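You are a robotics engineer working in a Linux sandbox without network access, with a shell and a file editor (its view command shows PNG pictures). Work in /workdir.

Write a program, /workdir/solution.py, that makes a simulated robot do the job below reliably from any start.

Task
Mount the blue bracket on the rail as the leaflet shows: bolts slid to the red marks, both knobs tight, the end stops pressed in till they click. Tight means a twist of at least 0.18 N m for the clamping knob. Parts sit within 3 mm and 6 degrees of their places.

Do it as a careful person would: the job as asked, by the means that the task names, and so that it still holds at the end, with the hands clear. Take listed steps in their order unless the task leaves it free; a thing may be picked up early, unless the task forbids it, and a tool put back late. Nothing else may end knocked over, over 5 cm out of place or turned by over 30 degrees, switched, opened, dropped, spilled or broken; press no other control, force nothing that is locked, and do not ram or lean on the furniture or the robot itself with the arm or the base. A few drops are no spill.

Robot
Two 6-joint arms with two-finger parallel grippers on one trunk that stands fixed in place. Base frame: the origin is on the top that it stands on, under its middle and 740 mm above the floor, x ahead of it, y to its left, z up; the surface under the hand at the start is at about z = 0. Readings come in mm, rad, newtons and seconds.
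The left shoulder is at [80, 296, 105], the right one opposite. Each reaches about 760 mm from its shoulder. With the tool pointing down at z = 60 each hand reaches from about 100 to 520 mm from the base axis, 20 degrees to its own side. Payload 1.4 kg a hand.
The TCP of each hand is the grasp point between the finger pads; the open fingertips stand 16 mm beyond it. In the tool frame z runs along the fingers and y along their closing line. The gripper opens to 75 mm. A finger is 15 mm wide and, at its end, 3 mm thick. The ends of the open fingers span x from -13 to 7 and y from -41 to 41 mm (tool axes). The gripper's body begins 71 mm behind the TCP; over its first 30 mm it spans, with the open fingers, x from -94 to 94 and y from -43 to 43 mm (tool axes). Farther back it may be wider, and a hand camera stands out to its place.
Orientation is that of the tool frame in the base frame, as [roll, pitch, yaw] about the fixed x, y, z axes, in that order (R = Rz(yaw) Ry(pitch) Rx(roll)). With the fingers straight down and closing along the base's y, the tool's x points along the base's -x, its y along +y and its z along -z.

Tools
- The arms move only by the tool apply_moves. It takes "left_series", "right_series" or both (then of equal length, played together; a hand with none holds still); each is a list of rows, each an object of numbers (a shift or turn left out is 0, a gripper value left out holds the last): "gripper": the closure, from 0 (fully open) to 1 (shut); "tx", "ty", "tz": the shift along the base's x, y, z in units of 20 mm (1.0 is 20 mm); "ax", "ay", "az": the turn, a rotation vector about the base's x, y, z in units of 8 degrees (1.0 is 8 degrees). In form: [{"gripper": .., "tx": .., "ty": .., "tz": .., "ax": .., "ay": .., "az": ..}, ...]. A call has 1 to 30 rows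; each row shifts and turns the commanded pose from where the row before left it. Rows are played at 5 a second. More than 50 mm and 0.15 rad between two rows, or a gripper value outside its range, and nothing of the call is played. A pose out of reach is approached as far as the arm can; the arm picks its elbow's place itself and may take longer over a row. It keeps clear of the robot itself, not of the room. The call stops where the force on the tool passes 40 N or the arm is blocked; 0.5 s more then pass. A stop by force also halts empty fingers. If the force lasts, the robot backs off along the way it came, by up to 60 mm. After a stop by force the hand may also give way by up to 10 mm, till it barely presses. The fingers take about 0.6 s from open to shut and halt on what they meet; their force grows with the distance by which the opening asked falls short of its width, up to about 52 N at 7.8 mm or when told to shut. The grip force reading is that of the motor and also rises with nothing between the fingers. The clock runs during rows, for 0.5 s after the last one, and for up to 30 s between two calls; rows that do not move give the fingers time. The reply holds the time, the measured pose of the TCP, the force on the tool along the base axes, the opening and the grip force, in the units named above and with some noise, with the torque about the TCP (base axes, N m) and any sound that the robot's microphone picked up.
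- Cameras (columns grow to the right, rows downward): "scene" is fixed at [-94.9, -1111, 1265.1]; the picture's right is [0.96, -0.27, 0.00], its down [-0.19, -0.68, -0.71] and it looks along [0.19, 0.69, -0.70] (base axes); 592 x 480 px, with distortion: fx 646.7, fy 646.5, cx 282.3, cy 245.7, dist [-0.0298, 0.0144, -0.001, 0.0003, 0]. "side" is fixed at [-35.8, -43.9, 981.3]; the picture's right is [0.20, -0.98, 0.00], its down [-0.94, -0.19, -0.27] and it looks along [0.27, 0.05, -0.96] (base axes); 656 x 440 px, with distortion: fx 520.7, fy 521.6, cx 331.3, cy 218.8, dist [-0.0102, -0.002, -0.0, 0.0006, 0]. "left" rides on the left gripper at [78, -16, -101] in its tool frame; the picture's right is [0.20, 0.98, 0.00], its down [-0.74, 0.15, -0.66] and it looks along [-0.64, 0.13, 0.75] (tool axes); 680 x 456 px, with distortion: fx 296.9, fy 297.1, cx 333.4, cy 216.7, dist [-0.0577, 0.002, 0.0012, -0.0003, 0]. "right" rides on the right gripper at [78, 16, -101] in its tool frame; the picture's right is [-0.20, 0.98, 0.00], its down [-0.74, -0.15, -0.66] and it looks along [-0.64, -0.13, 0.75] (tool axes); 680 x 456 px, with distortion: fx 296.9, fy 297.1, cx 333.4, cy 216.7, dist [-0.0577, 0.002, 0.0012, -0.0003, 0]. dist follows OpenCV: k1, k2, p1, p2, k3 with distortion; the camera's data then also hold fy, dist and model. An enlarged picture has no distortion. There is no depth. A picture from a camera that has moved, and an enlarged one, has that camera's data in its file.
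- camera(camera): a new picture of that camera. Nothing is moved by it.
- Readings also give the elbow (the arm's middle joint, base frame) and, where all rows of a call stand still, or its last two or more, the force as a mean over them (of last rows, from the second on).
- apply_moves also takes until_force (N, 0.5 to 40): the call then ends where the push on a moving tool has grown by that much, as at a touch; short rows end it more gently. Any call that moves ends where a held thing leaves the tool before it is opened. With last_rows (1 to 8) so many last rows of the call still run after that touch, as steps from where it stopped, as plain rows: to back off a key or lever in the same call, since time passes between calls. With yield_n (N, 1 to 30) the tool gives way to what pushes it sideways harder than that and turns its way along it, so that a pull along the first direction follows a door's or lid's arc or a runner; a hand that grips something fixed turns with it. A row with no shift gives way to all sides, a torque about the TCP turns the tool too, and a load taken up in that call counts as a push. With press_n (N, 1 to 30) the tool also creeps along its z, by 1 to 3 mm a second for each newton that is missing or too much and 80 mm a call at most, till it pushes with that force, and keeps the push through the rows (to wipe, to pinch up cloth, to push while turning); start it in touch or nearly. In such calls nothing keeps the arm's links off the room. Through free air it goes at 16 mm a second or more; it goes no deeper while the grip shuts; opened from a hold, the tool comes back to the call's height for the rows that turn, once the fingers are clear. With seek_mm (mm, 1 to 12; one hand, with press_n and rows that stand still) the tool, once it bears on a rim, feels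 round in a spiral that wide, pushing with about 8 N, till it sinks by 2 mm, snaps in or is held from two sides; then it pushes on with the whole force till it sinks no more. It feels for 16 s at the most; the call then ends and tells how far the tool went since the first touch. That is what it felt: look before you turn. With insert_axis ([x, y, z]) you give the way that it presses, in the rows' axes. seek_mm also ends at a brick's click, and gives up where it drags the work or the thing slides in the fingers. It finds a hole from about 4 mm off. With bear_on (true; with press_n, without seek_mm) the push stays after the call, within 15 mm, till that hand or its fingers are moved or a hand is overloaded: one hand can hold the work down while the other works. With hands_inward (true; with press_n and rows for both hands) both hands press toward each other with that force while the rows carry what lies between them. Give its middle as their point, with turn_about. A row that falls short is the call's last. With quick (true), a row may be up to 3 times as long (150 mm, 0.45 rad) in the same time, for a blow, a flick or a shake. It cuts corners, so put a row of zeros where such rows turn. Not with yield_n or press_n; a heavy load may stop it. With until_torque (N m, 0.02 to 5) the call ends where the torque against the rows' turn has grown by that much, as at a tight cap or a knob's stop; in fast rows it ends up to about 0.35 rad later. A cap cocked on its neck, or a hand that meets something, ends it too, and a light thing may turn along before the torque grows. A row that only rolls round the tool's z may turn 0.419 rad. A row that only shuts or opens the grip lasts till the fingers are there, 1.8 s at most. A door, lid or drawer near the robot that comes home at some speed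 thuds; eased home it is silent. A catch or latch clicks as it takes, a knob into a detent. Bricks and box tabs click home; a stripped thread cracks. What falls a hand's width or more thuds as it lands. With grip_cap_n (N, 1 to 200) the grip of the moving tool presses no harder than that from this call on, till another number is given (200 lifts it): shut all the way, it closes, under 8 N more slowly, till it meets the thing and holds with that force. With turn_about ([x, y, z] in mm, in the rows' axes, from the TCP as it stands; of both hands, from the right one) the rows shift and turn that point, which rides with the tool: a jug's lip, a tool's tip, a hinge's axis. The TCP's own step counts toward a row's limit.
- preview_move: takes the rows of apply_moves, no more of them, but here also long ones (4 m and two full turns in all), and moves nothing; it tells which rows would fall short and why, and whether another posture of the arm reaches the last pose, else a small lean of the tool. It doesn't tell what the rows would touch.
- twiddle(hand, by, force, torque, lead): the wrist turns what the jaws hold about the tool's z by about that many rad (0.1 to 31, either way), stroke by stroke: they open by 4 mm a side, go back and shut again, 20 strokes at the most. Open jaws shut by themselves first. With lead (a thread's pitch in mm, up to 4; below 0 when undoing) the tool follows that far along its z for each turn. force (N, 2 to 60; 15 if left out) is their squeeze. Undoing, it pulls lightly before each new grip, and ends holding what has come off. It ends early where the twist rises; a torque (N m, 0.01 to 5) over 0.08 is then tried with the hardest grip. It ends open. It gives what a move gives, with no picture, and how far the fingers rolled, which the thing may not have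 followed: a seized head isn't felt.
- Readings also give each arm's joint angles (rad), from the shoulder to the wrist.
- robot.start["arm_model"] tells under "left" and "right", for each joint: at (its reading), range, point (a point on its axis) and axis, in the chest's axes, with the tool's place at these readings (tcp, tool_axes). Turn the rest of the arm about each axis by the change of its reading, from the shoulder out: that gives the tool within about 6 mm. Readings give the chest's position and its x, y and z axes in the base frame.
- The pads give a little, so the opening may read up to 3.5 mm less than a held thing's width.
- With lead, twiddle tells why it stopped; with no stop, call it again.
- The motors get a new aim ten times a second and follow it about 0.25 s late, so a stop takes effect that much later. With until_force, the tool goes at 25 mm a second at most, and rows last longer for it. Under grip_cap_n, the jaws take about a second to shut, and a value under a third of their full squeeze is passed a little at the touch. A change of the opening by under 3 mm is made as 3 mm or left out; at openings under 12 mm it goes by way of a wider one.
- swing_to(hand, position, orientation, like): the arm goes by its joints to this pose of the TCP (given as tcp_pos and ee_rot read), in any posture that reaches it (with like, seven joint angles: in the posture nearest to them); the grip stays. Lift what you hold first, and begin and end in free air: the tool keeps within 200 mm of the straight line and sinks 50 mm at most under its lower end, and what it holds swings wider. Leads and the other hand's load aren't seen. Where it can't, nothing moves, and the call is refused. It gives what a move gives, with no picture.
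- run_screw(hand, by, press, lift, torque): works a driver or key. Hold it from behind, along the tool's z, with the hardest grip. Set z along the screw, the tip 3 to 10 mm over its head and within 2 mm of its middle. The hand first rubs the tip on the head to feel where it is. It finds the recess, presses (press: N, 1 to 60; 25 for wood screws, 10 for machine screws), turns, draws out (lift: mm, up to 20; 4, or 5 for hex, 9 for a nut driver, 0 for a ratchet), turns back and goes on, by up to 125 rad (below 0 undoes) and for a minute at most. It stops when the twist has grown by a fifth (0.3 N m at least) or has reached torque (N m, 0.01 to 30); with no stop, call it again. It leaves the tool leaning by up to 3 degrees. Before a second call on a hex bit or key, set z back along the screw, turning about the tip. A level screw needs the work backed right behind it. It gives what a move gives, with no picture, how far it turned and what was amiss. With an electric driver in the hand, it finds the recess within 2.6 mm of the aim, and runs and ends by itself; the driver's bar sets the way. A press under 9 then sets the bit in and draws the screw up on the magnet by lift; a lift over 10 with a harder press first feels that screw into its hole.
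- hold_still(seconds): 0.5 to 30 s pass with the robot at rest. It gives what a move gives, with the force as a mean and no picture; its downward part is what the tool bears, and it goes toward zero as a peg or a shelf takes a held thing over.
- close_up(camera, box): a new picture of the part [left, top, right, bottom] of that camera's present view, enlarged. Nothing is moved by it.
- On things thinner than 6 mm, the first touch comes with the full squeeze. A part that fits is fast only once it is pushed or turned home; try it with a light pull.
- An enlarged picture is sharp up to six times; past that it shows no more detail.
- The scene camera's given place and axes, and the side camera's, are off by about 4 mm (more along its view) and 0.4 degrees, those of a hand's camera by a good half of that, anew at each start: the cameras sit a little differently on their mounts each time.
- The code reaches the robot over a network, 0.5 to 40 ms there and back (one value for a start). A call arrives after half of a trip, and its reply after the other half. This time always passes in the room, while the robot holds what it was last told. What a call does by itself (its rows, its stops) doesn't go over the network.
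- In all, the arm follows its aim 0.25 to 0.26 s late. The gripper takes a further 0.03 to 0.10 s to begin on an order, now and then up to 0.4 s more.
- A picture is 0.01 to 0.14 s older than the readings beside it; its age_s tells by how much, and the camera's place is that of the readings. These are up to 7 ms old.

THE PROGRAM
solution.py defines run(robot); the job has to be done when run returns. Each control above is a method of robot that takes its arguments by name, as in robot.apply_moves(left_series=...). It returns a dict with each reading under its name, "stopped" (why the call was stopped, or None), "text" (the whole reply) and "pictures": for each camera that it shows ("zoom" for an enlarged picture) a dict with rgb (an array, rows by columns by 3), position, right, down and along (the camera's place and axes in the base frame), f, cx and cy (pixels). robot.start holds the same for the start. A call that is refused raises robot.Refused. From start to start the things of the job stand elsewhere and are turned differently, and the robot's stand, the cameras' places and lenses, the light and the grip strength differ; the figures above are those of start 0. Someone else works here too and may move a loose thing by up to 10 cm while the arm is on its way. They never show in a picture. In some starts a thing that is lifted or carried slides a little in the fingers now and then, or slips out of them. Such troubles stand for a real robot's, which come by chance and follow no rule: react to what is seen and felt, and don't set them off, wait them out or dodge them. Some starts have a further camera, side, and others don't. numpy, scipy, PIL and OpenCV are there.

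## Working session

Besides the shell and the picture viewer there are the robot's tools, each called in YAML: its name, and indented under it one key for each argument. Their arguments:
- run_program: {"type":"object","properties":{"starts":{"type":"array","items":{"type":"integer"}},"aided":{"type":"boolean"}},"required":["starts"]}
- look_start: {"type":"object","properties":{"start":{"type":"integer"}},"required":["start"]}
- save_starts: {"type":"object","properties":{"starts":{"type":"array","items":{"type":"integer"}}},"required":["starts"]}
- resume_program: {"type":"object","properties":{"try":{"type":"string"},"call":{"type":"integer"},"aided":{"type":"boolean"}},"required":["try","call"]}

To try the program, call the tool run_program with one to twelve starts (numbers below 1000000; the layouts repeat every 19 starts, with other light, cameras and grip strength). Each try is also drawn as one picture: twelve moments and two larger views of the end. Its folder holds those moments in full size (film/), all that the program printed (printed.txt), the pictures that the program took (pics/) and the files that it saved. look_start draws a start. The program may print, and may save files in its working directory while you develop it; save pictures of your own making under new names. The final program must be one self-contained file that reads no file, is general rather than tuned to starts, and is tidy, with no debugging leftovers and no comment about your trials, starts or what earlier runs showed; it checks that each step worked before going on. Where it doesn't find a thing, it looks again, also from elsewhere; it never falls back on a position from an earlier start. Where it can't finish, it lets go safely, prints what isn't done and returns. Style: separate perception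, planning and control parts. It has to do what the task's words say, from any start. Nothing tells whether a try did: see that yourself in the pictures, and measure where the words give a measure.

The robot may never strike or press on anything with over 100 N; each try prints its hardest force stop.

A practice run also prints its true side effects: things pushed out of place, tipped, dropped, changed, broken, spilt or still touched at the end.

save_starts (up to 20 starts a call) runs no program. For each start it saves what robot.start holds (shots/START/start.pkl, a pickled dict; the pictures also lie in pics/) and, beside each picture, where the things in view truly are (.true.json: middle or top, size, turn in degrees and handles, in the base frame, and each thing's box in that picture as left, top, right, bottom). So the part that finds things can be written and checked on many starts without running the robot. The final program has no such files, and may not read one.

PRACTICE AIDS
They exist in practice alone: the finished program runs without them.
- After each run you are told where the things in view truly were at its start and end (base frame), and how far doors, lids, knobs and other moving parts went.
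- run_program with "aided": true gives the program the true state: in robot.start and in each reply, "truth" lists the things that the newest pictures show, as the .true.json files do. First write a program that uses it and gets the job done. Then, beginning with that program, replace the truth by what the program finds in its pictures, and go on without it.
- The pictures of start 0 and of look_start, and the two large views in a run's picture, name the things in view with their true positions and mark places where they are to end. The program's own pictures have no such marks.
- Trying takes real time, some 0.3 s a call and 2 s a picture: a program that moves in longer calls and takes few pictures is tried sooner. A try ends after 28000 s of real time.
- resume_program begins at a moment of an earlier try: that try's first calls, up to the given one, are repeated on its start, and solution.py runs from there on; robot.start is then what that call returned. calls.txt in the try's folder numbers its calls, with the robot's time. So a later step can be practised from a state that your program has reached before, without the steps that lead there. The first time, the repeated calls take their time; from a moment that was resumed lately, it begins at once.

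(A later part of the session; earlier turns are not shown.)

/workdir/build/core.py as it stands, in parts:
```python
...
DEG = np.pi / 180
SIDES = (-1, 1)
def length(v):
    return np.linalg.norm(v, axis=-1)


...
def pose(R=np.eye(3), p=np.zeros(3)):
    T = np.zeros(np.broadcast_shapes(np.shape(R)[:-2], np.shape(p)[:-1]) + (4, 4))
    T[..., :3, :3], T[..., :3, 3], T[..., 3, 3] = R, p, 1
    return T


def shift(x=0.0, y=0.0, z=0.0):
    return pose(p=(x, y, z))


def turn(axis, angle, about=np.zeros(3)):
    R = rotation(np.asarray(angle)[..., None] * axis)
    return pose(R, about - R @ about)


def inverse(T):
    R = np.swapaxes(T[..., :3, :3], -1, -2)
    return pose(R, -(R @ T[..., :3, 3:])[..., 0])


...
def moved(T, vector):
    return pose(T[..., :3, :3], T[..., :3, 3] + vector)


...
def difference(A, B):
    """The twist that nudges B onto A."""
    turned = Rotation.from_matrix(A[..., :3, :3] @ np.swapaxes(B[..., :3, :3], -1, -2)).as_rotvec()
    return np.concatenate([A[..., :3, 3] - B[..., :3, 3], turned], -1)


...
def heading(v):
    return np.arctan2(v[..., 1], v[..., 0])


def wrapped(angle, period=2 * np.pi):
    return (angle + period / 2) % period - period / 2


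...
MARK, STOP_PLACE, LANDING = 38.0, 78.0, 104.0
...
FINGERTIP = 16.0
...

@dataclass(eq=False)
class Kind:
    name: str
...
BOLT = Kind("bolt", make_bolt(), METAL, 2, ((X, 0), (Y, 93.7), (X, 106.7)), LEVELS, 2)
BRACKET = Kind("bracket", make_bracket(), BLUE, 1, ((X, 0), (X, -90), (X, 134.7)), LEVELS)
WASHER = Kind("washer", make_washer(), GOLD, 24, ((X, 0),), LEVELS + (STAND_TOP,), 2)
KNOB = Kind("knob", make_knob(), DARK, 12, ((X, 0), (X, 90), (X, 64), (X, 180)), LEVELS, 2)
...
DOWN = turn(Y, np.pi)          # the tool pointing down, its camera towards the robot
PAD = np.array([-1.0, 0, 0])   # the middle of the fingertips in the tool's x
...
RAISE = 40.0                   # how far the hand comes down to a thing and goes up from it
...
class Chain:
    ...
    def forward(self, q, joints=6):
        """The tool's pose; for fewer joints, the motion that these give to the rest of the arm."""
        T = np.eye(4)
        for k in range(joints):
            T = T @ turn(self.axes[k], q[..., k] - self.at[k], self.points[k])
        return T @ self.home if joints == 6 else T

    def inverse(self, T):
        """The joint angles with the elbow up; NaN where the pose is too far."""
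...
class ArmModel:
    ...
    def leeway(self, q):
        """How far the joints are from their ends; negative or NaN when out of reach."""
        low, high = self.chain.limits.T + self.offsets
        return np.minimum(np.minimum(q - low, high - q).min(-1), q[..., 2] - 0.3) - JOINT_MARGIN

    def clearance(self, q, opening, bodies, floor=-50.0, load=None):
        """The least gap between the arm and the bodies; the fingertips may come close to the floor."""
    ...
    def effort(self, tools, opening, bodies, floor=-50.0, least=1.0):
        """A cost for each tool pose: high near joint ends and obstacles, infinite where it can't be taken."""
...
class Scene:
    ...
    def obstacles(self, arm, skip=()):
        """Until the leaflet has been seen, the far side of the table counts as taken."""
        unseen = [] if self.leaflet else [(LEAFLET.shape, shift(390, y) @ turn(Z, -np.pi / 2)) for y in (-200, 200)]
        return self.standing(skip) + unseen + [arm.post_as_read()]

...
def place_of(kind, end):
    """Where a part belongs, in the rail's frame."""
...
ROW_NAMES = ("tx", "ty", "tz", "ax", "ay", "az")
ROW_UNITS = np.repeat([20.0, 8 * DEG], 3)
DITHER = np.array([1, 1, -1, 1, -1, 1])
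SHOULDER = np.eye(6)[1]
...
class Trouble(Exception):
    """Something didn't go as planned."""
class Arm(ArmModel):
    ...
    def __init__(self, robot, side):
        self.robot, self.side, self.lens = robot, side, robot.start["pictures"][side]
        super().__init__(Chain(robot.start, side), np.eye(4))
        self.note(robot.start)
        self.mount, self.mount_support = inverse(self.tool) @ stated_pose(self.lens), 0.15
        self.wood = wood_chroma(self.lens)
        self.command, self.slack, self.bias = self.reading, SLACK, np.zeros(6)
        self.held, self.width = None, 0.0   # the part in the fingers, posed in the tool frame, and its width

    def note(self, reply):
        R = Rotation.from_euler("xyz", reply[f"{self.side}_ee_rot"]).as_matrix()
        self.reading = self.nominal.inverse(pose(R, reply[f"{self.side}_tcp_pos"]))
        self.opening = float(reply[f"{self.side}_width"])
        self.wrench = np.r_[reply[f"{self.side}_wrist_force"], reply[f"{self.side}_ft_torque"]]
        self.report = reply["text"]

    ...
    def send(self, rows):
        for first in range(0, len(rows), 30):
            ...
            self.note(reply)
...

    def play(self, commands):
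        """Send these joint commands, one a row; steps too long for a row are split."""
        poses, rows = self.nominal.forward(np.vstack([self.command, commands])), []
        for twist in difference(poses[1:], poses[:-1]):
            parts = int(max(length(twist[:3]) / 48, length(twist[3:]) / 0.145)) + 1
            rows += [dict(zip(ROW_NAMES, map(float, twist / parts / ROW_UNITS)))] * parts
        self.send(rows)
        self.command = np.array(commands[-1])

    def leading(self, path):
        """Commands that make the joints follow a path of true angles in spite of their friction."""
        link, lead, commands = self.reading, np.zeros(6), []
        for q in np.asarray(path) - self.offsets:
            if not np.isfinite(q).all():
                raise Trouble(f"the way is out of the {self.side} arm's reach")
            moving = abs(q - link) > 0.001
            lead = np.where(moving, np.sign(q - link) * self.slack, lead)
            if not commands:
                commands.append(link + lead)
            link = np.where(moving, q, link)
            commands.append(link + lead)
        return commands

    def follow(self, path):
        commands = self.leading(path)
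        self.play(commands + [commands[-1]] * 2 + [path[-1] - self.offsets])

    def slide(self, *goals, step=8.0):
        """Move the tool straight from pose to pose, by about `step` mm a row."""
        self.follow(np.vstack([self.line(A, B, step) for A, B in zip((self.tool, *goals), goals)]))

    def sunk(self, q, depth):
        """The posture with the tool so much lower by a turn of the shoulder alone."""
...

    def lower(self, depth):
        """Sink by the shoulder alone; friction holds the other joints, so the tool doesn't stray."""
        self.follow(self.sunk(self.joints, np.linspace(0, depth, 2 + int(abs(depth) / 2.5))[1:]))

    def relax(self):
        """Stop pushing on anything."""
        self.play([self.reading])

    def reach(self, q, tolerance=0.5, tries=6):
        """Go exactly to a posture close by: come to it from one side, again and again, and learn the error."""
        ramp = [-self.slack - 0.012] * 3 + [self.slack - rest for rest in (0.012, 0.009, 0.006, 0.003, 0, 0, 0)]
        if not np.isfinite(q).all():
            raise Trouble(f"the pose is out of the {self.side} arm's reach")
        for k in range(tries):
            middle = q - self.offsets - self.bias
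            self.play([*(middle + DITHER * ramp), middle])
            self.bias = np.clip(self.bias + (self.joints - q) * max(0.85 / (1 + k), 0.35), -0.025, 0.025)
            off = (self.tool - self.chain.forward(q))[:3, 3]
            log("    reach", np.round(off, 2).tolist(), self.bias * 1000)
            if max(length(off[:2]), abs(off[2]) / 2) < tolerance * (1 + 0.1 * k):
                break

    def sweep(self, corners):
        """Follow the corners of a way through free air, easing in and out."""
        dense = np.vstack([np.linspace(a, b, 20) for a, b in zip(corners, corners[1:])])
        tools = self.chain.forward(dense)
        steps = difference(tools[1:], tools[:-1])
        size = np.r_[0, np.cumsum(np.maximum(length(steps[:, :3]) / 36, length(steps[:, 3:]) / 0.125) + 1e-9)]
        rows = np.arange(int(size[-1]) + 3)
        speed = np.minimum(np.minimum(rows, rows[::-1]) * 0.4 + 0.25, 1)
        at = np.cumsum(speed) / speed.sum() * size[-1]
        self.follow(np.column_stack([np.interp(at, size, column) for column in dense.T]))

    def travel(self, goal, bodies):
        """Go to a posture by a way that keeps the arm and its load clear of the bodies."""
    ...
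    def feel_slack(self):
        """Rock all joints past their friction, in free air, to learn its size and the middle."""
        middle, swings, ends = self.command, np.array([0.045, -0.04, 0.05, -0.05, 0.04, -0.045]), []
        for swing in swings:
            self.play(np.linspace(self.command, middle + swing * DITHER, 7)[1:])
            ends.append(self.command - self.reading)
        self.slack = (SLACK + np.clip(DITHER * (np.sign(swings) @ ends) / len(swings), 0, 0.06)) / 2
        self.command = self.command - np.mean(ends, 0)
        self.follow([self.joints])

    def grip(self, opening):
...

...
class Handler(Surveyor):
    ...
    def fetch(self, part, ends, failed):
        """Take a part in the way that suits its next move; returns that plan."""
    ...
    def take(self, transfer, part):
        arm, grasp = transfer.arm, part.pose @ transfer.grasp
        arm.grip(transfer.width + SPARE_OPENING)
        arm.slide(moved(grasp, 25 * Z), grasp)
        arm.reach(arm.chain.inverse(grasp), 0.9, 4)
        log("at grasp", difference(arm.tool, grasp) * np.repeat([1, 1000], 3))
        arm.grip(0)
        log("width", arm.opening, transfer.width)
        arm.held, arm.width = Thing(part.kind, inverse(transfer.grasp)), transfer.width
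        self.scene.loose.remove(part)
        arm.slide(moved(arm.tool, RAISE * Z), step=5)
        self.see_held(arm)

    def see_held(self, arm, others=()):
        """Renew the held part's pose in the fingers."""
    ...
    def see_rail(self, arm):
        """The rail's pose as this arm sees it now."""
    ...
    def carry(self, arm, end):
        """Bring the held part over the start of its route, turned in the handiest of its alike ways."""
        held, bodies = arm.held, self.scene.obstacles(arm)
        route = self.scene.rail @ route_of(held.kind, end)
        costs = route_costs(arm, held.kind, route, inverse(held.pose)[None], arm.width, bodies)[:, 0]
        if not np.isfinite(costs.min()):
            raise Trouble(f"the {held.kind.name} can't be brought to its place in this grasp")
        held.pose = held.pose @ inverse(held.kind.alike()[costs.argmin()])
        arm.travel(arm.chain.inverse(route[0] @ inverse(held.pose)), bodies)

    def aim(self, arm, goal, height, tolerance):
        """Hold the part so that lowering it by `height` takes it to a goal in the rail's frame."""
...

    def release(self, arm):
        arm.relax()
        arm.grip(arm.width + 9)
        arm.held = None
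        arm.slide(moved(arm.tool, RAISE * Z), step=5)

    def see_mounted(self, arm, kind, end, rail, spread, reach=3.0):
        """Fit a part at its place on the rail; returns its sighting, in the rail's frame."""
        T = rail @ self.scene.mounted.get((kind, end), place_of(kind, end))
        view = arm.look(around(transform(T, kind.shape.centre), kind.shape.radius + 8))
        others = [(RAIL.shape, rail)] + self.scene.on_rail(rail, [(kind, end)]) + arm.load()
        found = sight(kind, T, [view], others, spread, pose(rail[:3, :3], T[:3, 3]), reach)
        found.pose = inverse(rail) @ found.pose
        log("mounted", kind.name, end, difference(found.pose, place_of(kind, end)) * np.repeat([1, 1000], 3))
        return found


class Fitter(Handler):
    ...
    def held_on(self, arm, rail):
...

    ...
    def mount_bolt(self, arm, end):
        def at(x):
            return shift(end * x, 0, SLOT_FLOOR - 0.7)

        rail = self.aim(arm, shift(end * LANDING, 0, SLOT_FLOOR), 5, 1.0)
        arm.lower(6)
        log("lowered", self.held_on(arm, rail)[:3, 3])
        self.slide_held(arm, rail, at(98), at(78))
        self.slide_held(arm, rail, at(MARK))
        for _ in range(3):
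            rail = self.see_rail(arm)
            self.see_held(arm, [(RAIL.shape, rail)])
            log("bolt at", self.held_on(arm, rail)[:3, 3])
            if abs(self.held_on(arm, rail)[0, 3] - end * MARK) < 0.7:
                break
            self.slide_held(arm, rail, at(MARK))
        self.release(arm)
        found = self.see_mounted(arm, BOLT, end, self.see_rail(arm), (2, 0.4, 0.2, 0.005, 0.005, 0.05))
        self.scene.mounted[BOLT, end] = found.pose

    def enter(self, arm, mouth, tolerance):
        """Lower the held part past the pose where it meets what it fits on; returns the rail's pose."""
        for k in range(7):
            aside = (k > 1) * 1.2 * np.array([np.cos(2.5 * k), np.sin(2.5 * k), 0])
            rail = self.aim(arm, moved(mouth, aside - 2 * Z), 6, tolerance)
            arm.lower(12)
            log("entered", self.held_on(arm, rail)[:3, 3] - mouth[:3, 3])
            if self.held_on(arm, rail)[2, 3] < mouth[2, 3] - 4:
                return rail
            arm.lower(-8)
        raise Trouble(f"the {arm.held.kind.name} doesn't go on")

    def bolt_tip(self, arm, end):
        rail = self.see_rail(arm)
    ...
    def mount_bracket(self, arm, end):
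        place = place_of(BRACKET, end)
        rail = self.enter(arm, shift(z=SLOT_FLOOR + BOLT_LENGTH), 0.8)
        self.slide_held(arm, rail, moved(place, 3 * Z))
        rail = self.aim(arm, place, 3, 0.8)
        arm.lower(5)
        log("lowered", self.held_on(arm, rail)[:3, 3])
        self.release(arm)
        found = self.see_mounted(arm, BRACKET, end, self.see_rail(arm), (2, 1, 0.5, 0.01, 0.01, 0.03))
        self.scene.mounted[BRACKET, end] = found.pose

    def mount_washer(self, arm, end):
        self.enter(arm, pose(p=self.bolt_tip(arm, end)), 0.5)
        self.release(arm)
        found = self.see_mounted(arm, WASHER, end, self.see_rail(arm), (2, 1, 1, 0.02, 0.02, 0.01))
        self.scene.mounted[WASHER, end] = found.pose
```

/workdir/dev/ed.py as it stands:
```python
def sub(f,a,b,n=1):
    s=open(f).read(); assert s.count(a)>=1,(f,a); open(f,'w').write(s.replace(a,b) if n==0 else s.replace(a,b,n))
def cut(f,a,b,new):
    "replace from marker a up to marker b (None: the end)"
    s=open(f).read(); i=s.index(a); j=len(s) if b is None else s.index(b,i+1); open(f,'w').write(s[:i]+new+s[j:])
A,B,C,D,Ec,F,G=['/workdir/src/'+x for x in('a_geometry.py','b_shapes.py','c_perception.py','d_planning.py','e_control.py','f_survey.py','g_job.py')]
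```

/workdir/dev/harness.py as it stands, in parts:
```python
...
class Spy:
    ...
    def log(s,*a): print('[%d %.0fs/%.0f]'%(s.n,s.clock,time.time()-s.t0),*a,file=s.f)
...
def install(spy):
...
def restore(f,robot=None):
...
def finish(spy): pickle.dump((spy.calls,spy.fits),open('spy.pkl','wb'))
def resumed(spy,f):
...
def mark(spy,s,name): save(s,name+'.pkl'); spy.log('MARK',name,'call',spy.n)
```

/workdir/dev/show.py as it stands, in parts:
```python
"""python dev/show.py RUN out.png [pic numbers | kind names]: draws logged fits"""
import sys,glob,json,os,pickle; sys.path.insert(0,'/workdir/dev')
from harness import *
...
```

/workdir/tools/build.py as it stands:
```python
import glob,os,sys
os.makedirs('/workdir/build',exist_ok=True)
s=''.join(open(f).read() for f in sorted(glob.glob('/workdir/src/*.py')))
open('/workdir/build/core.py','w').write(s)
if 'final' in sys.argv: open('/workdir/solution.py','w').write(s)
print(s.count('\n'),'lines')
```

```bash
cd /workdir && python dev/show.py 020_start0 tmp/a.png 221 239 240 253 && cat > tmp/e.py <<'EOF'
import sys; sys.path.insert(0,'/workdir/dev')
from ed import *
cut(Ec,'    def play(self, commands):','    def slide(','''    def play(self, commands):
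        """Send these joint commands, one a row; steps too long for a row are split."""
        if not np.isfinite(commands).all():
            raise Trouble(f"the way is out of the {self.side} arm's reach")
        poses, rows = self.nominal.forward(np.vstack([self.command, commands])), []
        for twist in difference(poses[1:], poses[:-1]):
            parts = int(max(length(twist[:3]) / 48, length(twist[3:]) / 0.145)) + 1
            rows += [dict(zip(ROW_NAMES, map(float, twist / parts / ROW_UNITS)))] * parts
        self.send(rows)
        self.command = np.array(commands[-1])

    def resting(self, q):
        """The command under which the joints stay at these true angles without pushing either way."""
        return q - self.offsets - self.sag

    def leading(self, path):
        """Commands that make the joints follow a path of true angles in spite of their friction."""
        link, lead, commands = self.joints, np.zeros(6), []
        for q in path:
            moving = ~(abs(q - link) < 0.001)
            lead = np.where(moving, np.sign(q - link) * self.slack, lead)
            if not commands:
                commands.append(link + lead)
            link = np.where(moving, q, link)
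            commands.append(link + lead)
        return list(self.resting(np.array(commands)))

    def follow(self, path):
        commands = self.leading(path)
        self.play(commands + [commands[-1]] * 2 + [self.resting(path[-1])])

''')
cut(Ec,'    def lower(self, depth):','    def sweep(','''    def lower(self, depth):
        """Sink by the shoulder alone; friction holds the other joints, so the tool doesn't stray."""
        path = self.sunk(self.joints, np.linspace(0, depth, 2 + int(abs(depth) / 2.5)))
        rest = np.where(SHOULDER, self.resting(path), self.command)
        commands = list(rest + np.sign(depth) * self.slack * SHOULDER)
        self.play(commands + [commands[-1]] * 2 + [rest[-1]])

    def relax(self):
        """Stop pushing on anything."""
        self.play([self.resting(self.joints)])

    def reach(self, q, tolerance=0.5, tries=6):
        """Go exactly to a posture close by: come to it from one side, again and again, and learn the sag."""
        ramp = [-self.slack - 0.012] * 3 + [self.slack - rest for rest in (0.012, 0.009, 0.006, 0.003, 0, 0, 0)]
        for k in range(tries):
            self.play([*self.resting(q + DITHER * ramp), self.resting(q)])
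            off = (self.tool - self.chain.forward(q))[:3, 3]
            gain = np.interp(length(off), (0.5, 2.5), (0.4, 0.9))
            self.sag = np.clip(self.sag + gain * (self.joints - q), -0.07, 0.07)
            log("    reach", np.round(off, 2).tolist(), self.sag * 1000)
            if max(length(off[:2]), abs(off[2]) / 2) < tolerance * (1 + 0.1 * k):
                break

''')
sub(Ec,"self.command, self.slack, self.bias =","self.command, self.slack, self.sag =")
sub(Ec,"        self.command = self.command - np.mean(ends, 0)\n","        self.command, self.sag = self.command - np.mean(ends, 0), np.zeros(6)\n")
sub(G,'''        arm.slide(moved(arm.tool, RAISE * Z), step=5)
        self.see_held(arm)''','''        lifted = moved(arm.tool, RAISE * Z)
        arm.slide(lifted, step=5)
        arm.reach(arm.chain.inverse(lifted), 2, 2)
        self.see_held(arm)''')
sub(G,"        arm.travel(arm.chain.inverse(route[0] @ inverse(held.pose)), bodies)\n","""        q = arm.chain.inverse(route[0] @ inverse(held.pose))
        arm.travel(q, bodies)
        arm.reach(q, 2, 2)
""")
cut(G,"    def release(self, arm):","    def see_mounted(",'''    def release(self, arm):
        arm.sag = np.zeros(6)
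        arm.relax()
        arm.grip(arm.width + 9)
        arm.held = None
        arm.slide(moved(arm.tool, RAISE * Z), step=5)

    def leave(self, arm, end, rail, spread):
        """Let go of the held part on the rail and see where it is."""
        kind = arm.held.kind
        self.scene.mounted[kind, end] = moved(place_of(kind, end), (self.held_on(arm, rail) - place_of(kind, end))[:3, 3] * (1, 1, 0))
        self.release(arm)
        found = self.see_mounted(arm, kind, end, self.see_rail(arm), spread)
        self.scene.mounted[kind, end] = found.pose

''')
cut(G,"        self.release(arm)\n        found = self.see_mounted(arm, BOLT","    def enter(","        self.leave(arm, end, rail, (2, 0.4, 0.2, 0.005, 0.005, 0.05))\n\n")
cut(G,"        self.release(arm)\n        found = self.see_mounted(arm, BRACKET","    def mount_washer(","        self.leave(arm, end, rail, (2, 1, 0.5, 0.01, 0.01, 0.03))\n\n")
cut(G,"    def mount_washer(",None,'''    def mount_washer(self, arm, end):
        rail = self.enter(arm, pose(p=self.bolt_tip(arm, end)), 0.5)
        self.leave(arm, end, rail, (2, 1, 1, 0.02, 0.02, 0.01))
''')
sub(G,"        arm.lower(5)\n","        arm.lower(9)\n")
EOF
python tmp/e.py && python tools/build.py && sed -i 's/a.bias=/a.sag=/' solution.py
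```

```text
[221, 239, 240, 253]
1665 lines
```

View /workdir/tmp/a.png

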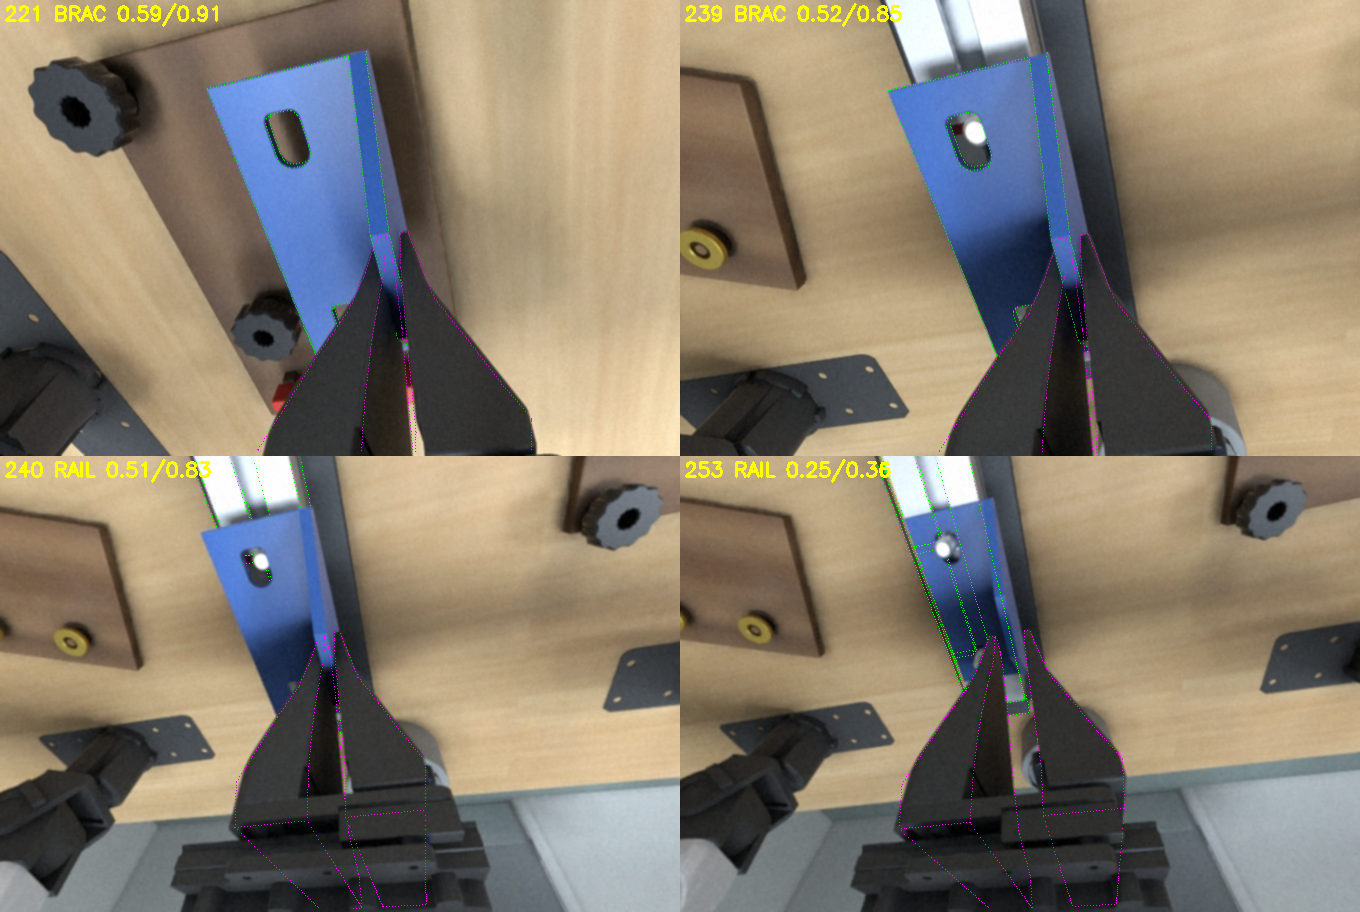

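resume_program:
  try: "018_start0"
  call: 195

```text
start 0: the program ran to its end; ended at 596 s after 140 calls; force stops 0; side effects: none; picture: runs/021_start0/film.png
truly, at the start (base frame, mm): slotted rail middle [198.0, 47.0, 27.0], turned 179.0 degrees; angle bracket middle [297.0, -205.0, 35.0], turned -90.0 degrees; short slot bolt middle [326.0, 322.0, 28.0], turned 74.0 degrees; gold washer middle [226.0, 305.0, 23.0], turned -111.0 degrees; short slot bolt middle [286.0, 302.0, 28.0], turned -78.0 degrees; gold washer middle [201.0, 239.0, 23.0], turned -111.0 degrees; clamping knob middle [209.0, -149.0, 24.0], turned -54.0 degrees; end stop middle [237.0, -315.0, 24.0], turned -90.0 degrees; clamping knob middle [236.0, -262.0, 24.0], turned 109.0 degrees; end stop middle [297.0, -315.0, 24.0], turned -90.0 degrees; rail leaflet middle [540.0, 120.0, 133.0], turned -74.0 degrees; bracket board middle [265.0, -240.0, 10.0], turned -90.0 degrees; short bolt board middle [250.0, 285.0, 12.0], turned -111.0 degrees
truly, at the end (base frame, mm): slotted rail middle [198.0, 47.0, 27.0], turned 179.0 degrees; angle bracket middle [198.0, 42.0, 77.0], turned 179.0 degrees; short slot bolt middle [160.0, 48.0, 58.0], turned -1.0 degrees; gold washer middle [160.0, 48.0, 61.0], turned -142.0 degrees; short slot bolt middle [237.0, 47.0, 58.0], turned 179.0 degrees; gold washer middle [237.0, 46.0, 61.0], turned -94.0 degrees; clamping knob middle [209.0, -149.0, 24.0], turned -54.0 degrees; end stop middle [237.0, -315.0, 24.0], turned -90.0 degrees; clamping knob middle [236.0, -262.0, 24.0], turned 109.0 degrees; end stop middle [297.0, -315.0, 24.0], turned -90.0 degrees; blue cloth middle [135.0, -682.0, 20.0], its own corners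 [[141.0, -562.0, 1.0], [179.0, -674.0, 3.0], [58.0, -740.0, 1.0], [79.0, -615.0, 1.0]], 29% lying open; short bolt board middle [250.0, 285.0, 12.0], turned -111.0 degrees; bracket board middle [265.0, -240.0, 10.0], turned -90.0 degrees; rail leaflet middle [540.0, 120.0, 133.0], turned -74.0 degrees
```

```bash
cd /workdir && cat $(ls -d runs/* | tail -1)/dev.log | cut -c1-150 | grep -v "sight RAIL\|locate\|held"
```

```text
[202 354s/10] [ 7.  20.1 18.1 15.4 15.4 13.3]
[209 366s/19] [ 7.1 16.5 16.9 16.9 14.8 13.9]
[209 366s/19] plan bracket right 2.1 end 0 lean 7 [ 322.4 -206.9   92.5] None
[214 380s/31]     sight BRACKET pic 214 sup 0.56 col 0.92 strain 0.2 score 0.93 [ 298.4 -208.    37.9] tilt 0.9 0.0s
[214 380s/32]     settled BRACKET pic 214 sup 0.53 col 0.88 strain 0.7 score 0.88 [ 297.9 -208.4   35.9] tilt 0.1 0.0s
[214 380s/32] plan bracket right 0.6 end 0 lean 8 [ 321.1 -208.5   91.9] None
[217 387s/37]     reach [-1.3, -1.13, -0.47] [ 0.9  2.6 -3.3  8.4  6.   1.3]
[218 389s/39]     reach [-0.44, -0.61, -0.54] [ 0.5  1.7 -1.4  7.4  7.2  2.5]
[218 389s/39] at grasp [-0.4 -0.6 -0.5 -2.2  0.1 -3.1]
[219 390s/41] width 4.8 5.0
[221 396s/50]     reach [-1.85, -3.93, -5.89] [ 0.7  8.6  7.2  4.6 28.3 -0.4]
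[222 399s/54]     reach [-0.9, -0.29, -1.05] [ 2.7  9.5  7.7  6.3 32.3  2.1]
[223 399s/55]     sight BRACKET pic 223 sup 0.59 col 0.91 strain 3.6 score 0.93 [ 296.4 -208.5   75.8] tilt 0.6 0.0s
[226 412s/72]     reach [-6.59, -1.79, -5.44] [ -6.1  12.   11.3  16.6 -19.   -7.9]
[227 414s/75]     reach [-1.52, -0.82, -2.14] [ -6.3  12.9  15.6  16.8 -26.5  -6.3]
[228 414s/76]     sight BRACKET pic 228 sup 0.54 col 0.84 strain 0.7 score 0.87 [197.9  38.9 115.4] tilt 0.8 0.0s
[229 414s/77] aim [  0.8   2.5 -13.9  24.  -17.3   2.5]
[231 419s/83]     reach [-0.06, 0.31, 1.89] [ -6.   14.5   7.9  24.  -26.6  -3.8]
[232 422s/87]     reach [0.26, -0.31, 1.0] [ -6.2  14.8   5.5  27.  -25.9  -3.6]
[233 422s/88]     sight BRACKET pic 233 sup 0.53 col 0.85 strain 0.2 score 0.87 [198.8  40.4 102.7] tilt 0.8 0.0s
[234 422s/88] aim [ 0.1  0.3 -1.6  3.7 -0.5  0.2]
[235 424s/92] entered [ 0.6  0.4 -5.6]
[236 427s/95] slid [ 1.2 -1.7 -0.9  0.4 -3.2  3.1] [ 1.   2.6 -2.2]
[237 427s/96]     sight BRACKET pic 237 sup 0.47 col 0.86 strain 0.3 score 0.82 [198.   42.   79.7] tilt 0.3 0.0s
[238 427s/97] aim [ 1.1 -0.9  1.  15.3 -7.2 -4.7]
[239 430s/101]     reach [-0.72, -0.89, -1.13] [ -6.2  12.6  10.8  24.  -27.9  -3.5]
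[240 432s/105]     reach [-0.67, 0.11, 1.28] [ -4.6   9.9  11.1  24.3 -27.1  -3.3]
[241 432s/106]     sight BRACKET pic 241 sup 0.47 col 0.85 strain 0.1 score 0.81 [197.9  41.   81.8] tilt 0.9 0.0s
[242 432s/107] aim [ 0.7  0.3 -1.8 -9.5  3.5 -3. ]
[243 435s/111]     reach [0.21, 0.05, 0.2] [ -5.2   9.5  11.2  23.8 -27.9  -3.1]
[244 435s/112]     sight BRACKET pic 244 sup 0.49 col 0.86 strain 0.2 score 0.83 [199.3  41.5  80.5] tilt 0.4 0.0s
[245 435s/113] aim [-1.  -0.2 -0.6 -2.3 -1.7  1.1]
[246 438s/117]     reach [-0.57, 0.43, 0.83] [ -4.4   9.7   9.   25.9 -28.4  -2.5]
[247 441s/121]     reach [-0.91, 0.0, -0.51] [ -2.2   9.4  10.8  24.5 -26.7  -0.5]
[248 444s/125]     reach [-0.15, 0.02, 0.11] [ -2.1   7.7  12.9  22.3 -26.8  -0.7]
[249 444s/126]     sight BRACKET pic 249 sup 0.48 col 0.86 strain 0.0 score 0.83 [198.1  41.4  80.3] tilt 0.5 0.0s
[250 444s/127] aim [-0.1 -0.1 -0.3 -3.5 -0.4 -2.2]
[251 446s/130] lowered [-0.4 -0.3 54.4]
[256 451s/136]     sight BRACKET pic 256 sup 0.57 col 0.00 strain 0.7 score 0.56 [199.7  40.2  76.9] tilt 0.6 0.0s
[256 451s/136] mounted bracket 0 [-0.2 -0.5 -0.   7.7  2.  -0.7]
[256 451s/136] MARK bracket call 256
[256 451s/136] plan washer left 3.9 end -1 lean 0 [200.5 238.4  75.2] None
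[261 466s/150]     sight WASHER pic 261 sup 0.56 col 0.81 strain 0.4 score 0.88 [201.  238.3  24.6] tilt 2.5 0.1s
[261 466s/150]     settled WASHER pic 261 sup 0.53 col 0.81 strain 3.0 score 0.84 [200.9 238.2  24.9] tilt 0.3 0.0s
[261 466s/150] plan washer left 2.3 end -1 lean 0 [199.9 237.7  76.9] None
[264 472s/155]     reach [-1.15, -0.35, -0.62] [ 3.3  6.1 -1.6  3.4  1.7  5.3]
[265 475s/157]     reach [0.43, 0.73, 0.67] [ 3.8 11.4 -6.3  7.6  5.   5.9]
[265 475s/157] at grasp [0.4 0.7 0.7 8.  7.2 0.3]
[266 476s/159] width 23.2 24.0
[268 482s/170]     reach [0.09, 0.2, -0.61] [ 2.  14.7 -6.8  8.   3.9  5.9]
[269 482s/171]     sight WASHER pic 269 sup 0.52 col 0.84 strain 1.5 score 0.85 [201.6 239.3  63.6] tilt 0.8 0.0s
[271 488s/183]     reach [1.16, 0.44, 1.59] [ -3.2  17.7 -14.3  14.6  -0.1   1. ]
[273 488s/185]     sight BOLT pic 273 sup 0.45 col 0.00 strain 8.0 score 0.41 [237.7  45.2  57.4] tilt 0.2 0.0s
[273 488s/185] mounted bolt -1 [ -1.1  -0.7   0.1   3.8   0.2 -20.2]
[274 488s/186]     sight WASHER pic 274 sup 0.50 col 0.75 strain 0.7 score 0.80 [238.8  45.  101.6] tilt 0.7 0.0s
[275 488s/187] aim [ -0.8  -0.2 -22.2 -24.5  -7.1   5. ]
[277 493s/196]     reach [0.15, -0.36, 1.55] [ -2.4  15.  -15.5  15.1   0.8   3. ]
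[278 496s/201]     reach [-0.52, 0.53, -0.02] [ -2.4  13.2 -13.4  14.4   0.8   3.4]
[279 499s/206]     reach [0.39, 0.82, -0.08] [ -4.5  13.4 -13.3  15.   -0.4   1.4]
[280 501s/211]     reach [0.5, -0.25, -0.31] [ -5.   14.1 -13.5  14.   -0.9  -0.4]
[281 504s/216]     reach [0.09, 0.14, -0.22] [ -5.6  13.3 -12.   12.5  -1.7  -0.7]
[282 504s/217]     sight WASHER pic 282 sup 0.52 col 0.74 strain 0.4 score 0.81 [238.2  45.2  78.9] tilt 1.4 0.0s
[283 504s/218] aim [-0.4 -0.5  0.2 -7.1  8.   2.1]
[284 507s/224]     reach [-0.54, 0.29, -0.98] [ -4.8  13.7 -10.5  12.2  -0.9   0.7]
[285 510s/229]     reach [0.24, 0.0, 0.1] [ -4.2  14.  -11.3  12.7   0.6   0.8]
[286 510s/230]     sight WASHER pic 286 sup 0.52 col 0.75 strain 0.2 score 0.82 [238.2  44.9  79. ] tilt 1.4 0.0s
[287 510s/231] aim [ 0.1 -0.1  0.4 -9.1  7.8  3.1]
[288 512s/236] entered [ 0.5 -0.5 -8.7]
[293 517s/243]     sight WASHER pic 293 sup 0.50 col 0.00 strain 1.8 score 0.49 [238.6  46.3  61.2] tilt 0.7 0.0s
[293 517s/243] mounted washer -1 [-1.1 -0.5  0.8 -3.7 10.3 -0.2]
[293 517s/243] MARK washer1 call 293
[293 517s/243] plan washer left 4.1 end 1 lean 5 [225.6 304.2  75.3] None
[296 525s/250]     sight WASHER pic 296 sup 0.61 col 0.82 strain 2.8 score 0.92 [226.7 305.8  25.5] tilt 2.5 0.0s
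[296 525s/250]     settled WASHER pic 296 sup 0.57 col 0.82 strain 3.3 score 0.88 [226.8 305.7  25. ] tilt 0.2 0.0s
[296 525s/250] plan washer left 3.9 end 1 lean 0 [226.1 305.   77.1] None
[299 533s/256]     sight WASHER pic 299 sup 0.56 col 0.82 strain 0.5 score 0.88 [225.9 304.5  24.9] tilt 2.5 0.0s
[299 533s/256]     settled WASHER pic 299 sup 0.54 col 0.81 strain 4.4 score 0.84 [225.8 304.4  25.3] tilt 0.4 0.0s
[299 533s/256] plan washer left 2.4 end 1 lean 0 [225.  303.6  77.3] None
[302 539s/261]     reach [0.04, -0.68, -0.19] [ 1.9  8.1 -4.5  4.1  0.7  3. ]
[302 539s/261] at grasp [ 0.  -0.7 -0.2 -1.5 17.2  2.5]
[303 540s/262] width 23.6 24.0
[305 546s/272]     reach [-0.14, 0.4, -0.32] [ 3.4 12.  -6.4  6.3  3.7  5.8]
[306 546s/272]     sight WASHER pic 306 sup 0.52 col 0.84 strain 1.1 score 0.85 [225.9 304.5  64.2] tilt 1.4 0.0s
[308 553s/285]     reach [1.93, 0.32, 0.81] [ -2.7  16.6 -13.3  11.5   2.4   0.3]
[310 553s/287]     sight BOLT pic 310 sup 0.54 col 0.00 strain 1.2 score 0.54 [160.6  46.7  57.7] tilt 0.1 0.0s
[310 553s/287] mounted bolt 1 [ 0.3 -0.6 -0.   2.1  1.6 13.4]
[311 553s/288]     sight WASHER pic 311 sup 0.52 col 0.73 strain 0.6 score 0.81 [163.7  47.6 100.9] tilt 0.8 0.0s
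[312 553s/289] aim [ -2.9  -1.5 -21.3 -26.5   1.2  -4.9]
[314 558s/298]     reach [-0.49, -0.05, -0.11] [ -3.2  16.8 -12.8  11.1   0.2  -1.9]
[315 561s/304]     reach [0.46, 0.65, 0.36] [ -4.6  14.7 -11.4  10.4   0.1  -2.8]
[316 563s/308]     reach [-0.01, 0.75, -0.53] [-5.8 13.1 -8.6  8.4 -0.8 -5. ]
[317 566s/313]     reach [0.87, 0.56, -1.23] [-5.7 14.5 -7.5  7.5  3.7 -3.1]
[318 569s/318]     reach [-0.89, -0.05, -0.71] [-6.1 14.8 -5.5  6.2  0.3 -3.4]
[319 572s/323]     reach [0.68, 0.16, -0.23] [-7.  14.9 -5.2  5.3  0.4 -5.4]
[320 572s/323]     sight WASHER pic 320 sup 0.51 col 0.74 strain 1.1 score 0.80 [161.5  46.3  79.2] tilt 2.2 0.0s
[321 572s/324] aim [-1.  -0.4  0.4 -7.4 25.3  1.1]
[322 574s/329]     reach [0.51, 0.7, 0.57] [-7.2 12.5 -4.5  5.1  2.7 -6.9]
[323 577s/334]     reach [0.75, -0.62, -0.28] [-8.2 15.  -6.3  5.3  2.1 -6.2]
[324 580s/339]     reach [-0.35, 0.69, 0.0] [-8.2 14.  -5.3  5.2  2.  -9.2]
[325 583s/343]     reach [0.64, -0.21, 0.41] [ -8.4  15.9  -8.2   7.2   2.9 -10.7]
[326 585s/348]     reach [0.81, 0.49, 0.37] [-9.7 12.9 -6.2  5.4  4.  -9.6]
[327 588s/353]     reach [-0.35, -0.31, 1.0] [ -9.3  13.5  -8.8   7.6   2.9 -12.8]
[328 588s/354]     sight WASHER pic 328 sup 0.51 col 0.75 strain 0.3 score 0.80 [160.5  45.7  80.3] tilt 1.6 0.0s
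[329 588s/355] aim [-0.1  0.1 -0.7 -0.5 10.3  4.8]
[330 591s/359] entered [ 0.8 -0.9 -7. ]
[335 596s/365]     sight WASHER pic 335 sup 0.56 col 0.00 strain 0.7 score 0.56 [161.5  48.2  61.3] tilt 0.3 0.0s
[335 596s/365] mounted washer 1 [ 0.  -1.4  0.5 -4.6  3.4  0.2]
[335 596s/365] MARK washer0 call 335
```

```bash
cd /workdir && cat > tmp/e.py <<'EOF'
import sys; sys.path.insert(0,'/workdir/dev')
from ed import *
sub(D,"@dataclass\nclass Transfer:",'''def stroke_of(arm, place, grasp, opening, bodies):
    """The best run of turns about a place's z, clockwise, through which the tool can go in a grasp."""
    step, count = 10 * DEG, 36
    angles = -np.arange(2 * count) * step
    tools = place @ turn(Z, angles) @ grasp
    cost, q = arm.effort(tools, opening, bodies, least=0.5), arm.chain.inverse(tools)
    smooth = abs(np.diff(q, axis=0)).max(1) < 4 * step
    for steps in range(count // 2, 2, -3):
        runs = [cost[k:k + steps + 1].mean() if smooth[k:k + steps].all() else np.inf for k in range(count)]
        if np.isfinite(min(runs)):
            return angles[np.argmin(runs)], steps * step
    return 0.0, 0.0


@dataclass
class Transfer:''')
EOF
python tmp/e.py && python tools/build.py && cat > tmp/t.py <<'EOF'
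import sys; sys.path.insert(0,'/workdir/dev')
from harness import *
from core import *
s=restore('/workdir/runs/021_start0/washer0.pkl')
print(s.arms[0].nominal.limits, s.arms[0].nominal.at)
for depth in (5.5,2):
  g=shift(z=18)@DOWN@pose(p=-(PAD+(FINGERTIP-depth)*Z))
  for arm in s.arms:
    for end in SIDES:
        place=s.scene.rail@place_of(KNOB,end); b=s.scene.obstacles(arm)
        tools=place@turn(Z,np.arange(0,360,15)*DEG)@g; q=arm.chain.inverse(tools)
        print(arm.side,end,np.array(stroke_of(arm,place,g,39,b))/DEG,np.round(arm.clearance(q,39,b),0).astype(int),(arm.leeway(q)>0)*1)
EOF
python tmp/t.py
```

```text
1679 lines
[[-2.6  3. ]
 [-1.5  2.1]
 [ 0.   3.1]
 [-1.5  1.5]
 [ 0.   3.1]
 [-2.1  2.1]] [0.2 0.4 1.3 1.4 1.6 0.2]
left -1 [-120.   90.] [-1 -1  2  5  8  4  1 -1  0  0  1  1  1  1  2  5  9 11 11 10  4  3  1  2] [0 1 1 1 1 1 1 1 1 1 1 1 1 1 1 1 1 0 0 0 0 0 0 0]
left 1 [-210.   60.] [ 1  1  1  0  0 -1  1  4  8  6  2 -1 -1  2  1  3  4 10 12 12  9  5  3  2] [1 1 1 1 1 1 1 1 1 1 1 1 1 1 1 1 0 0 0 0 0 0 0 0]
right -1 [-30.  60.] [-1 -1  2  5  8  4  1 -1  0  0  1  1  1  1  2  5  9 11 11 10  4  3  1  2] [0 0 0 0 0 0 0 0 0 1 1 1 1 1 1 0 0 0 1 1 1 1 1 1]
right 1 [-350.  180.] [ 1  1  1  0  0 -1  1  4  8  6  2 -1 -1  2  1  3  4 10 12 12  9  5  3  2] [1 0 0 0 0 0 0 0 0 1 1 1 1 1 1 1 1 1 1 1 1 1 1 1]
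left -1 [-120.   90.] [ 0  0  4  7 10  7  2  0  0  0  2  2  2  2  3  6 10 13 15 10  6  3  2  2] [0 1 1 1 1 1 1 1 1 1 1 1 1 1 1 1 1 0 0 0 0 0 0 0]
left 1 [-210.   60.] [ 2  2  2  0  0  0  2  7 10  7  4  1  0  2  2  3  6 10 15 13 10  7  3  2] [1 1 1 1 1 1 1 1 1 1 1 1 1 1 1 1 0 0 0 0 0 0 0 0]
right -1 [-10.  60.] [ 0  0  4  7 10  7  2  0  0  0  2  2  2  2  3  6 10 13 15 10  6  3  2  2] [0 0 0 0 0 0 0 0 0 1 1 1 1 1 0 0 0 0 0 1 1 1 1 1]
right 1 [-350.  180.] [ 2  2  2  0  0  0  2  7 10  7  4  1  0  2  2  3  6 10 15 13 10  7  3  2] [1 0 0 0 0 0 0 0 0 1 1 1 1 1 1 1 1 1 1 1 1 1 1 1]
```

```bash
cd /workdir && cat > solution.py <<'EOF'
import sys; sys.path.insert(0,'/workdir/dev')
from harness import *
from core import *
def run(robot):
    spy=Spy(robot,335); install(spy); log=spy.log
    try:
        s=resumed(spy,'/workdir/runs/021_start0/washer0.pkl')
        part=[p for p in s.scene.loose if p.kind is KNOB][0]
        t=s.fetch(part,[1],[]); arm,end=t.arm,1
        s.scene.mounted[WASHER,1][:2,3]=(38,0)
        a0,span=stroke_of(arm,s.scene.rail@place_of(KNOB,end),inverse(arm.held.pose),39,s.scene.obstacles(arm)); log('stroke',a0/DEG,span/DEG)
        arm.travel(arm.chain.inverse(s.scene.rail@shift(z=40)@place_of(KNOB,end)@turn(Z,a0)@inverse(arm.held.pose)),s.scene.obstacles(arm))
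        tip=s.bolt_tip(arm,end)
        rail=s.aim(arm,pose(p=tip-Z)@turn(Z,a0),5,0.5); mark(spy,s,'over')
        arm.lower(10); log('lowered',np.round(s.held_on(arm,rail)[:3,3],2).tolist(),arm.wrench)
        def at(a,z): return rail@shift(end*MARK,0,z)@turn(Z,a)@inverse(arm.held.pose)
        z=s.held_on(arm,rail)[2,3]; span=min(span,120*DEG)
        for k in range(30):
            path=arm.chain.inverse(at(np.linspace(a0,a0-span,int(span/0.1)+1),z-(4 if k==0 else 1)))
            cmds=arm.leading(path); poses=arm.nominal.forward(np.vstack([arm.command,cmds,cmds[-1]]))
            rows=[dict(zip(ROW_NAMES,map(float,tw/ROW_UNITS))) for tw in difference(poses[1:],poses[:-1])]
            r=spy.apply_moves(**{arm.side+'_series':rows},**({'until_torque':0.25} if k else {})); arm.note(r); arm.command=cmds[-1]
            H=s.held_on(arm,rail); z=H[2,3]
            log('stroke',k,np.round(H[:3,3],2).tolist(),'lag %.0f'%(wrapped(heading(H[:3,0])-(a0-span))*1000),arm.wrench[:3],np.round(arm.wrench[3:],2).tolist())
            if r['stopped']: log(r['text']); mark(spy,s,'seated'); break
            arm.relax(); arm.grip(39)
            held,arm.held=arm.held,None
            if k%3==0:
                s.scene.mounted[KNOB,end]=H; rail=s.see_rail(arm); f=s.see_mounted(arm,KNOB,end,rail,(1.5,1,2,0.03,0.03,0.1)); mark(spy,s,'open%d'%k)
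            arm.held=held
            back=arm.chain.inverse(at(np.linspace(a0-span,a0,int(span/0.13)+1),z)); arm.follow(back)
            log('   back',np.round(s.held_on(arm,rail)[:3,3],2).tolist())
            arm.grip(0); log('   width',arm.opening)
    except Exception: spy.log(traceback.format_exc())
    finish(spy)
EOF
```

```text
(no output)
```

resume_program:
  try: "021_start0"
  call: 335

```text
start 0: the program ran to its end; ended at 902 s after 140 calls; force stops 0; side effects: rail knob0 is still touched; picture: runs/022_start0/film.png
truly, at the start (base frame, mm): slotted rail middle [198.0, 47.0, 27.0], turned 179.0 degrees; angle bracket middle [297.0, -205.0, 35.0], turned -90.0 degrees; short slot bolt middle [326.0, 322.0, 28.0], turned 74.0 degrees; gold washer middle [226.0, 305.0, 23.0], turned -111.0 degrees; short slot bolt middle [286.0, 302.0, 28.0], turned -78.0 degrees; gold washer middle [201.0, 239.0, 23.0], turned -111.0 degrees; clamping knob middle [209.0, -149.0, 24.0], turned -54.0 degrees; end stop middle [237.0, -315.0, 24.0], turned -90.0 degrees; clamping knob middle [236.0, -262.0, 24.0], turned 109.0 degrees; end stop middle [297.0, -315.0, 24.0], turned -90.0 degrees; rail leaflet middle [540.0, 120.0, 133.0], turned -74.0 degrees; bracket board middle [265.0, -240.0, 10.0], turned -90.0 degrees; short bolt board middle [250.0, 285.0, 12.0], turned -111.0 degrees
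truly, at the end (base frame, mm): slotted rail middle [198.0, 47.0, 27.0], turned 179.0 degrees; angle bracket middle [205.0, 41.0, 77.0], turned -179.0 degrees; short slot bolt middle [169.0, 47.0, 58.0], turned -1.0 degrees; gold washer middle [170.0, 47.0, 61.0], turned -141.0 degrees; short slot bolt middle [239.0, 47.0, 58.0], turned 179.0 degrees; gold washer middle [239.0, 47.0, 61.0], turned -91.0 degrees; clamping knob middle [169.0, 46.0, 75.0], turned -72.0 degrees; end stop middle [237.0, -315.0, 24.0], turned -90.0 degrees; clamping knob middle [236.0, -262.0, 24.0], turned 109.0 degrees; end stop middle [297.0, -315.0, 24.0], turned -90.0 degrees; short bolt board middle [250.0, 285.0, 12.0], turned -111.0 degrees; bracket board middle [265.0, -240.0, 10.0], turned -90.0 degrees; rail leaflet middle [540.0, 120.0, 133.0], turned -74.0 degrees
```

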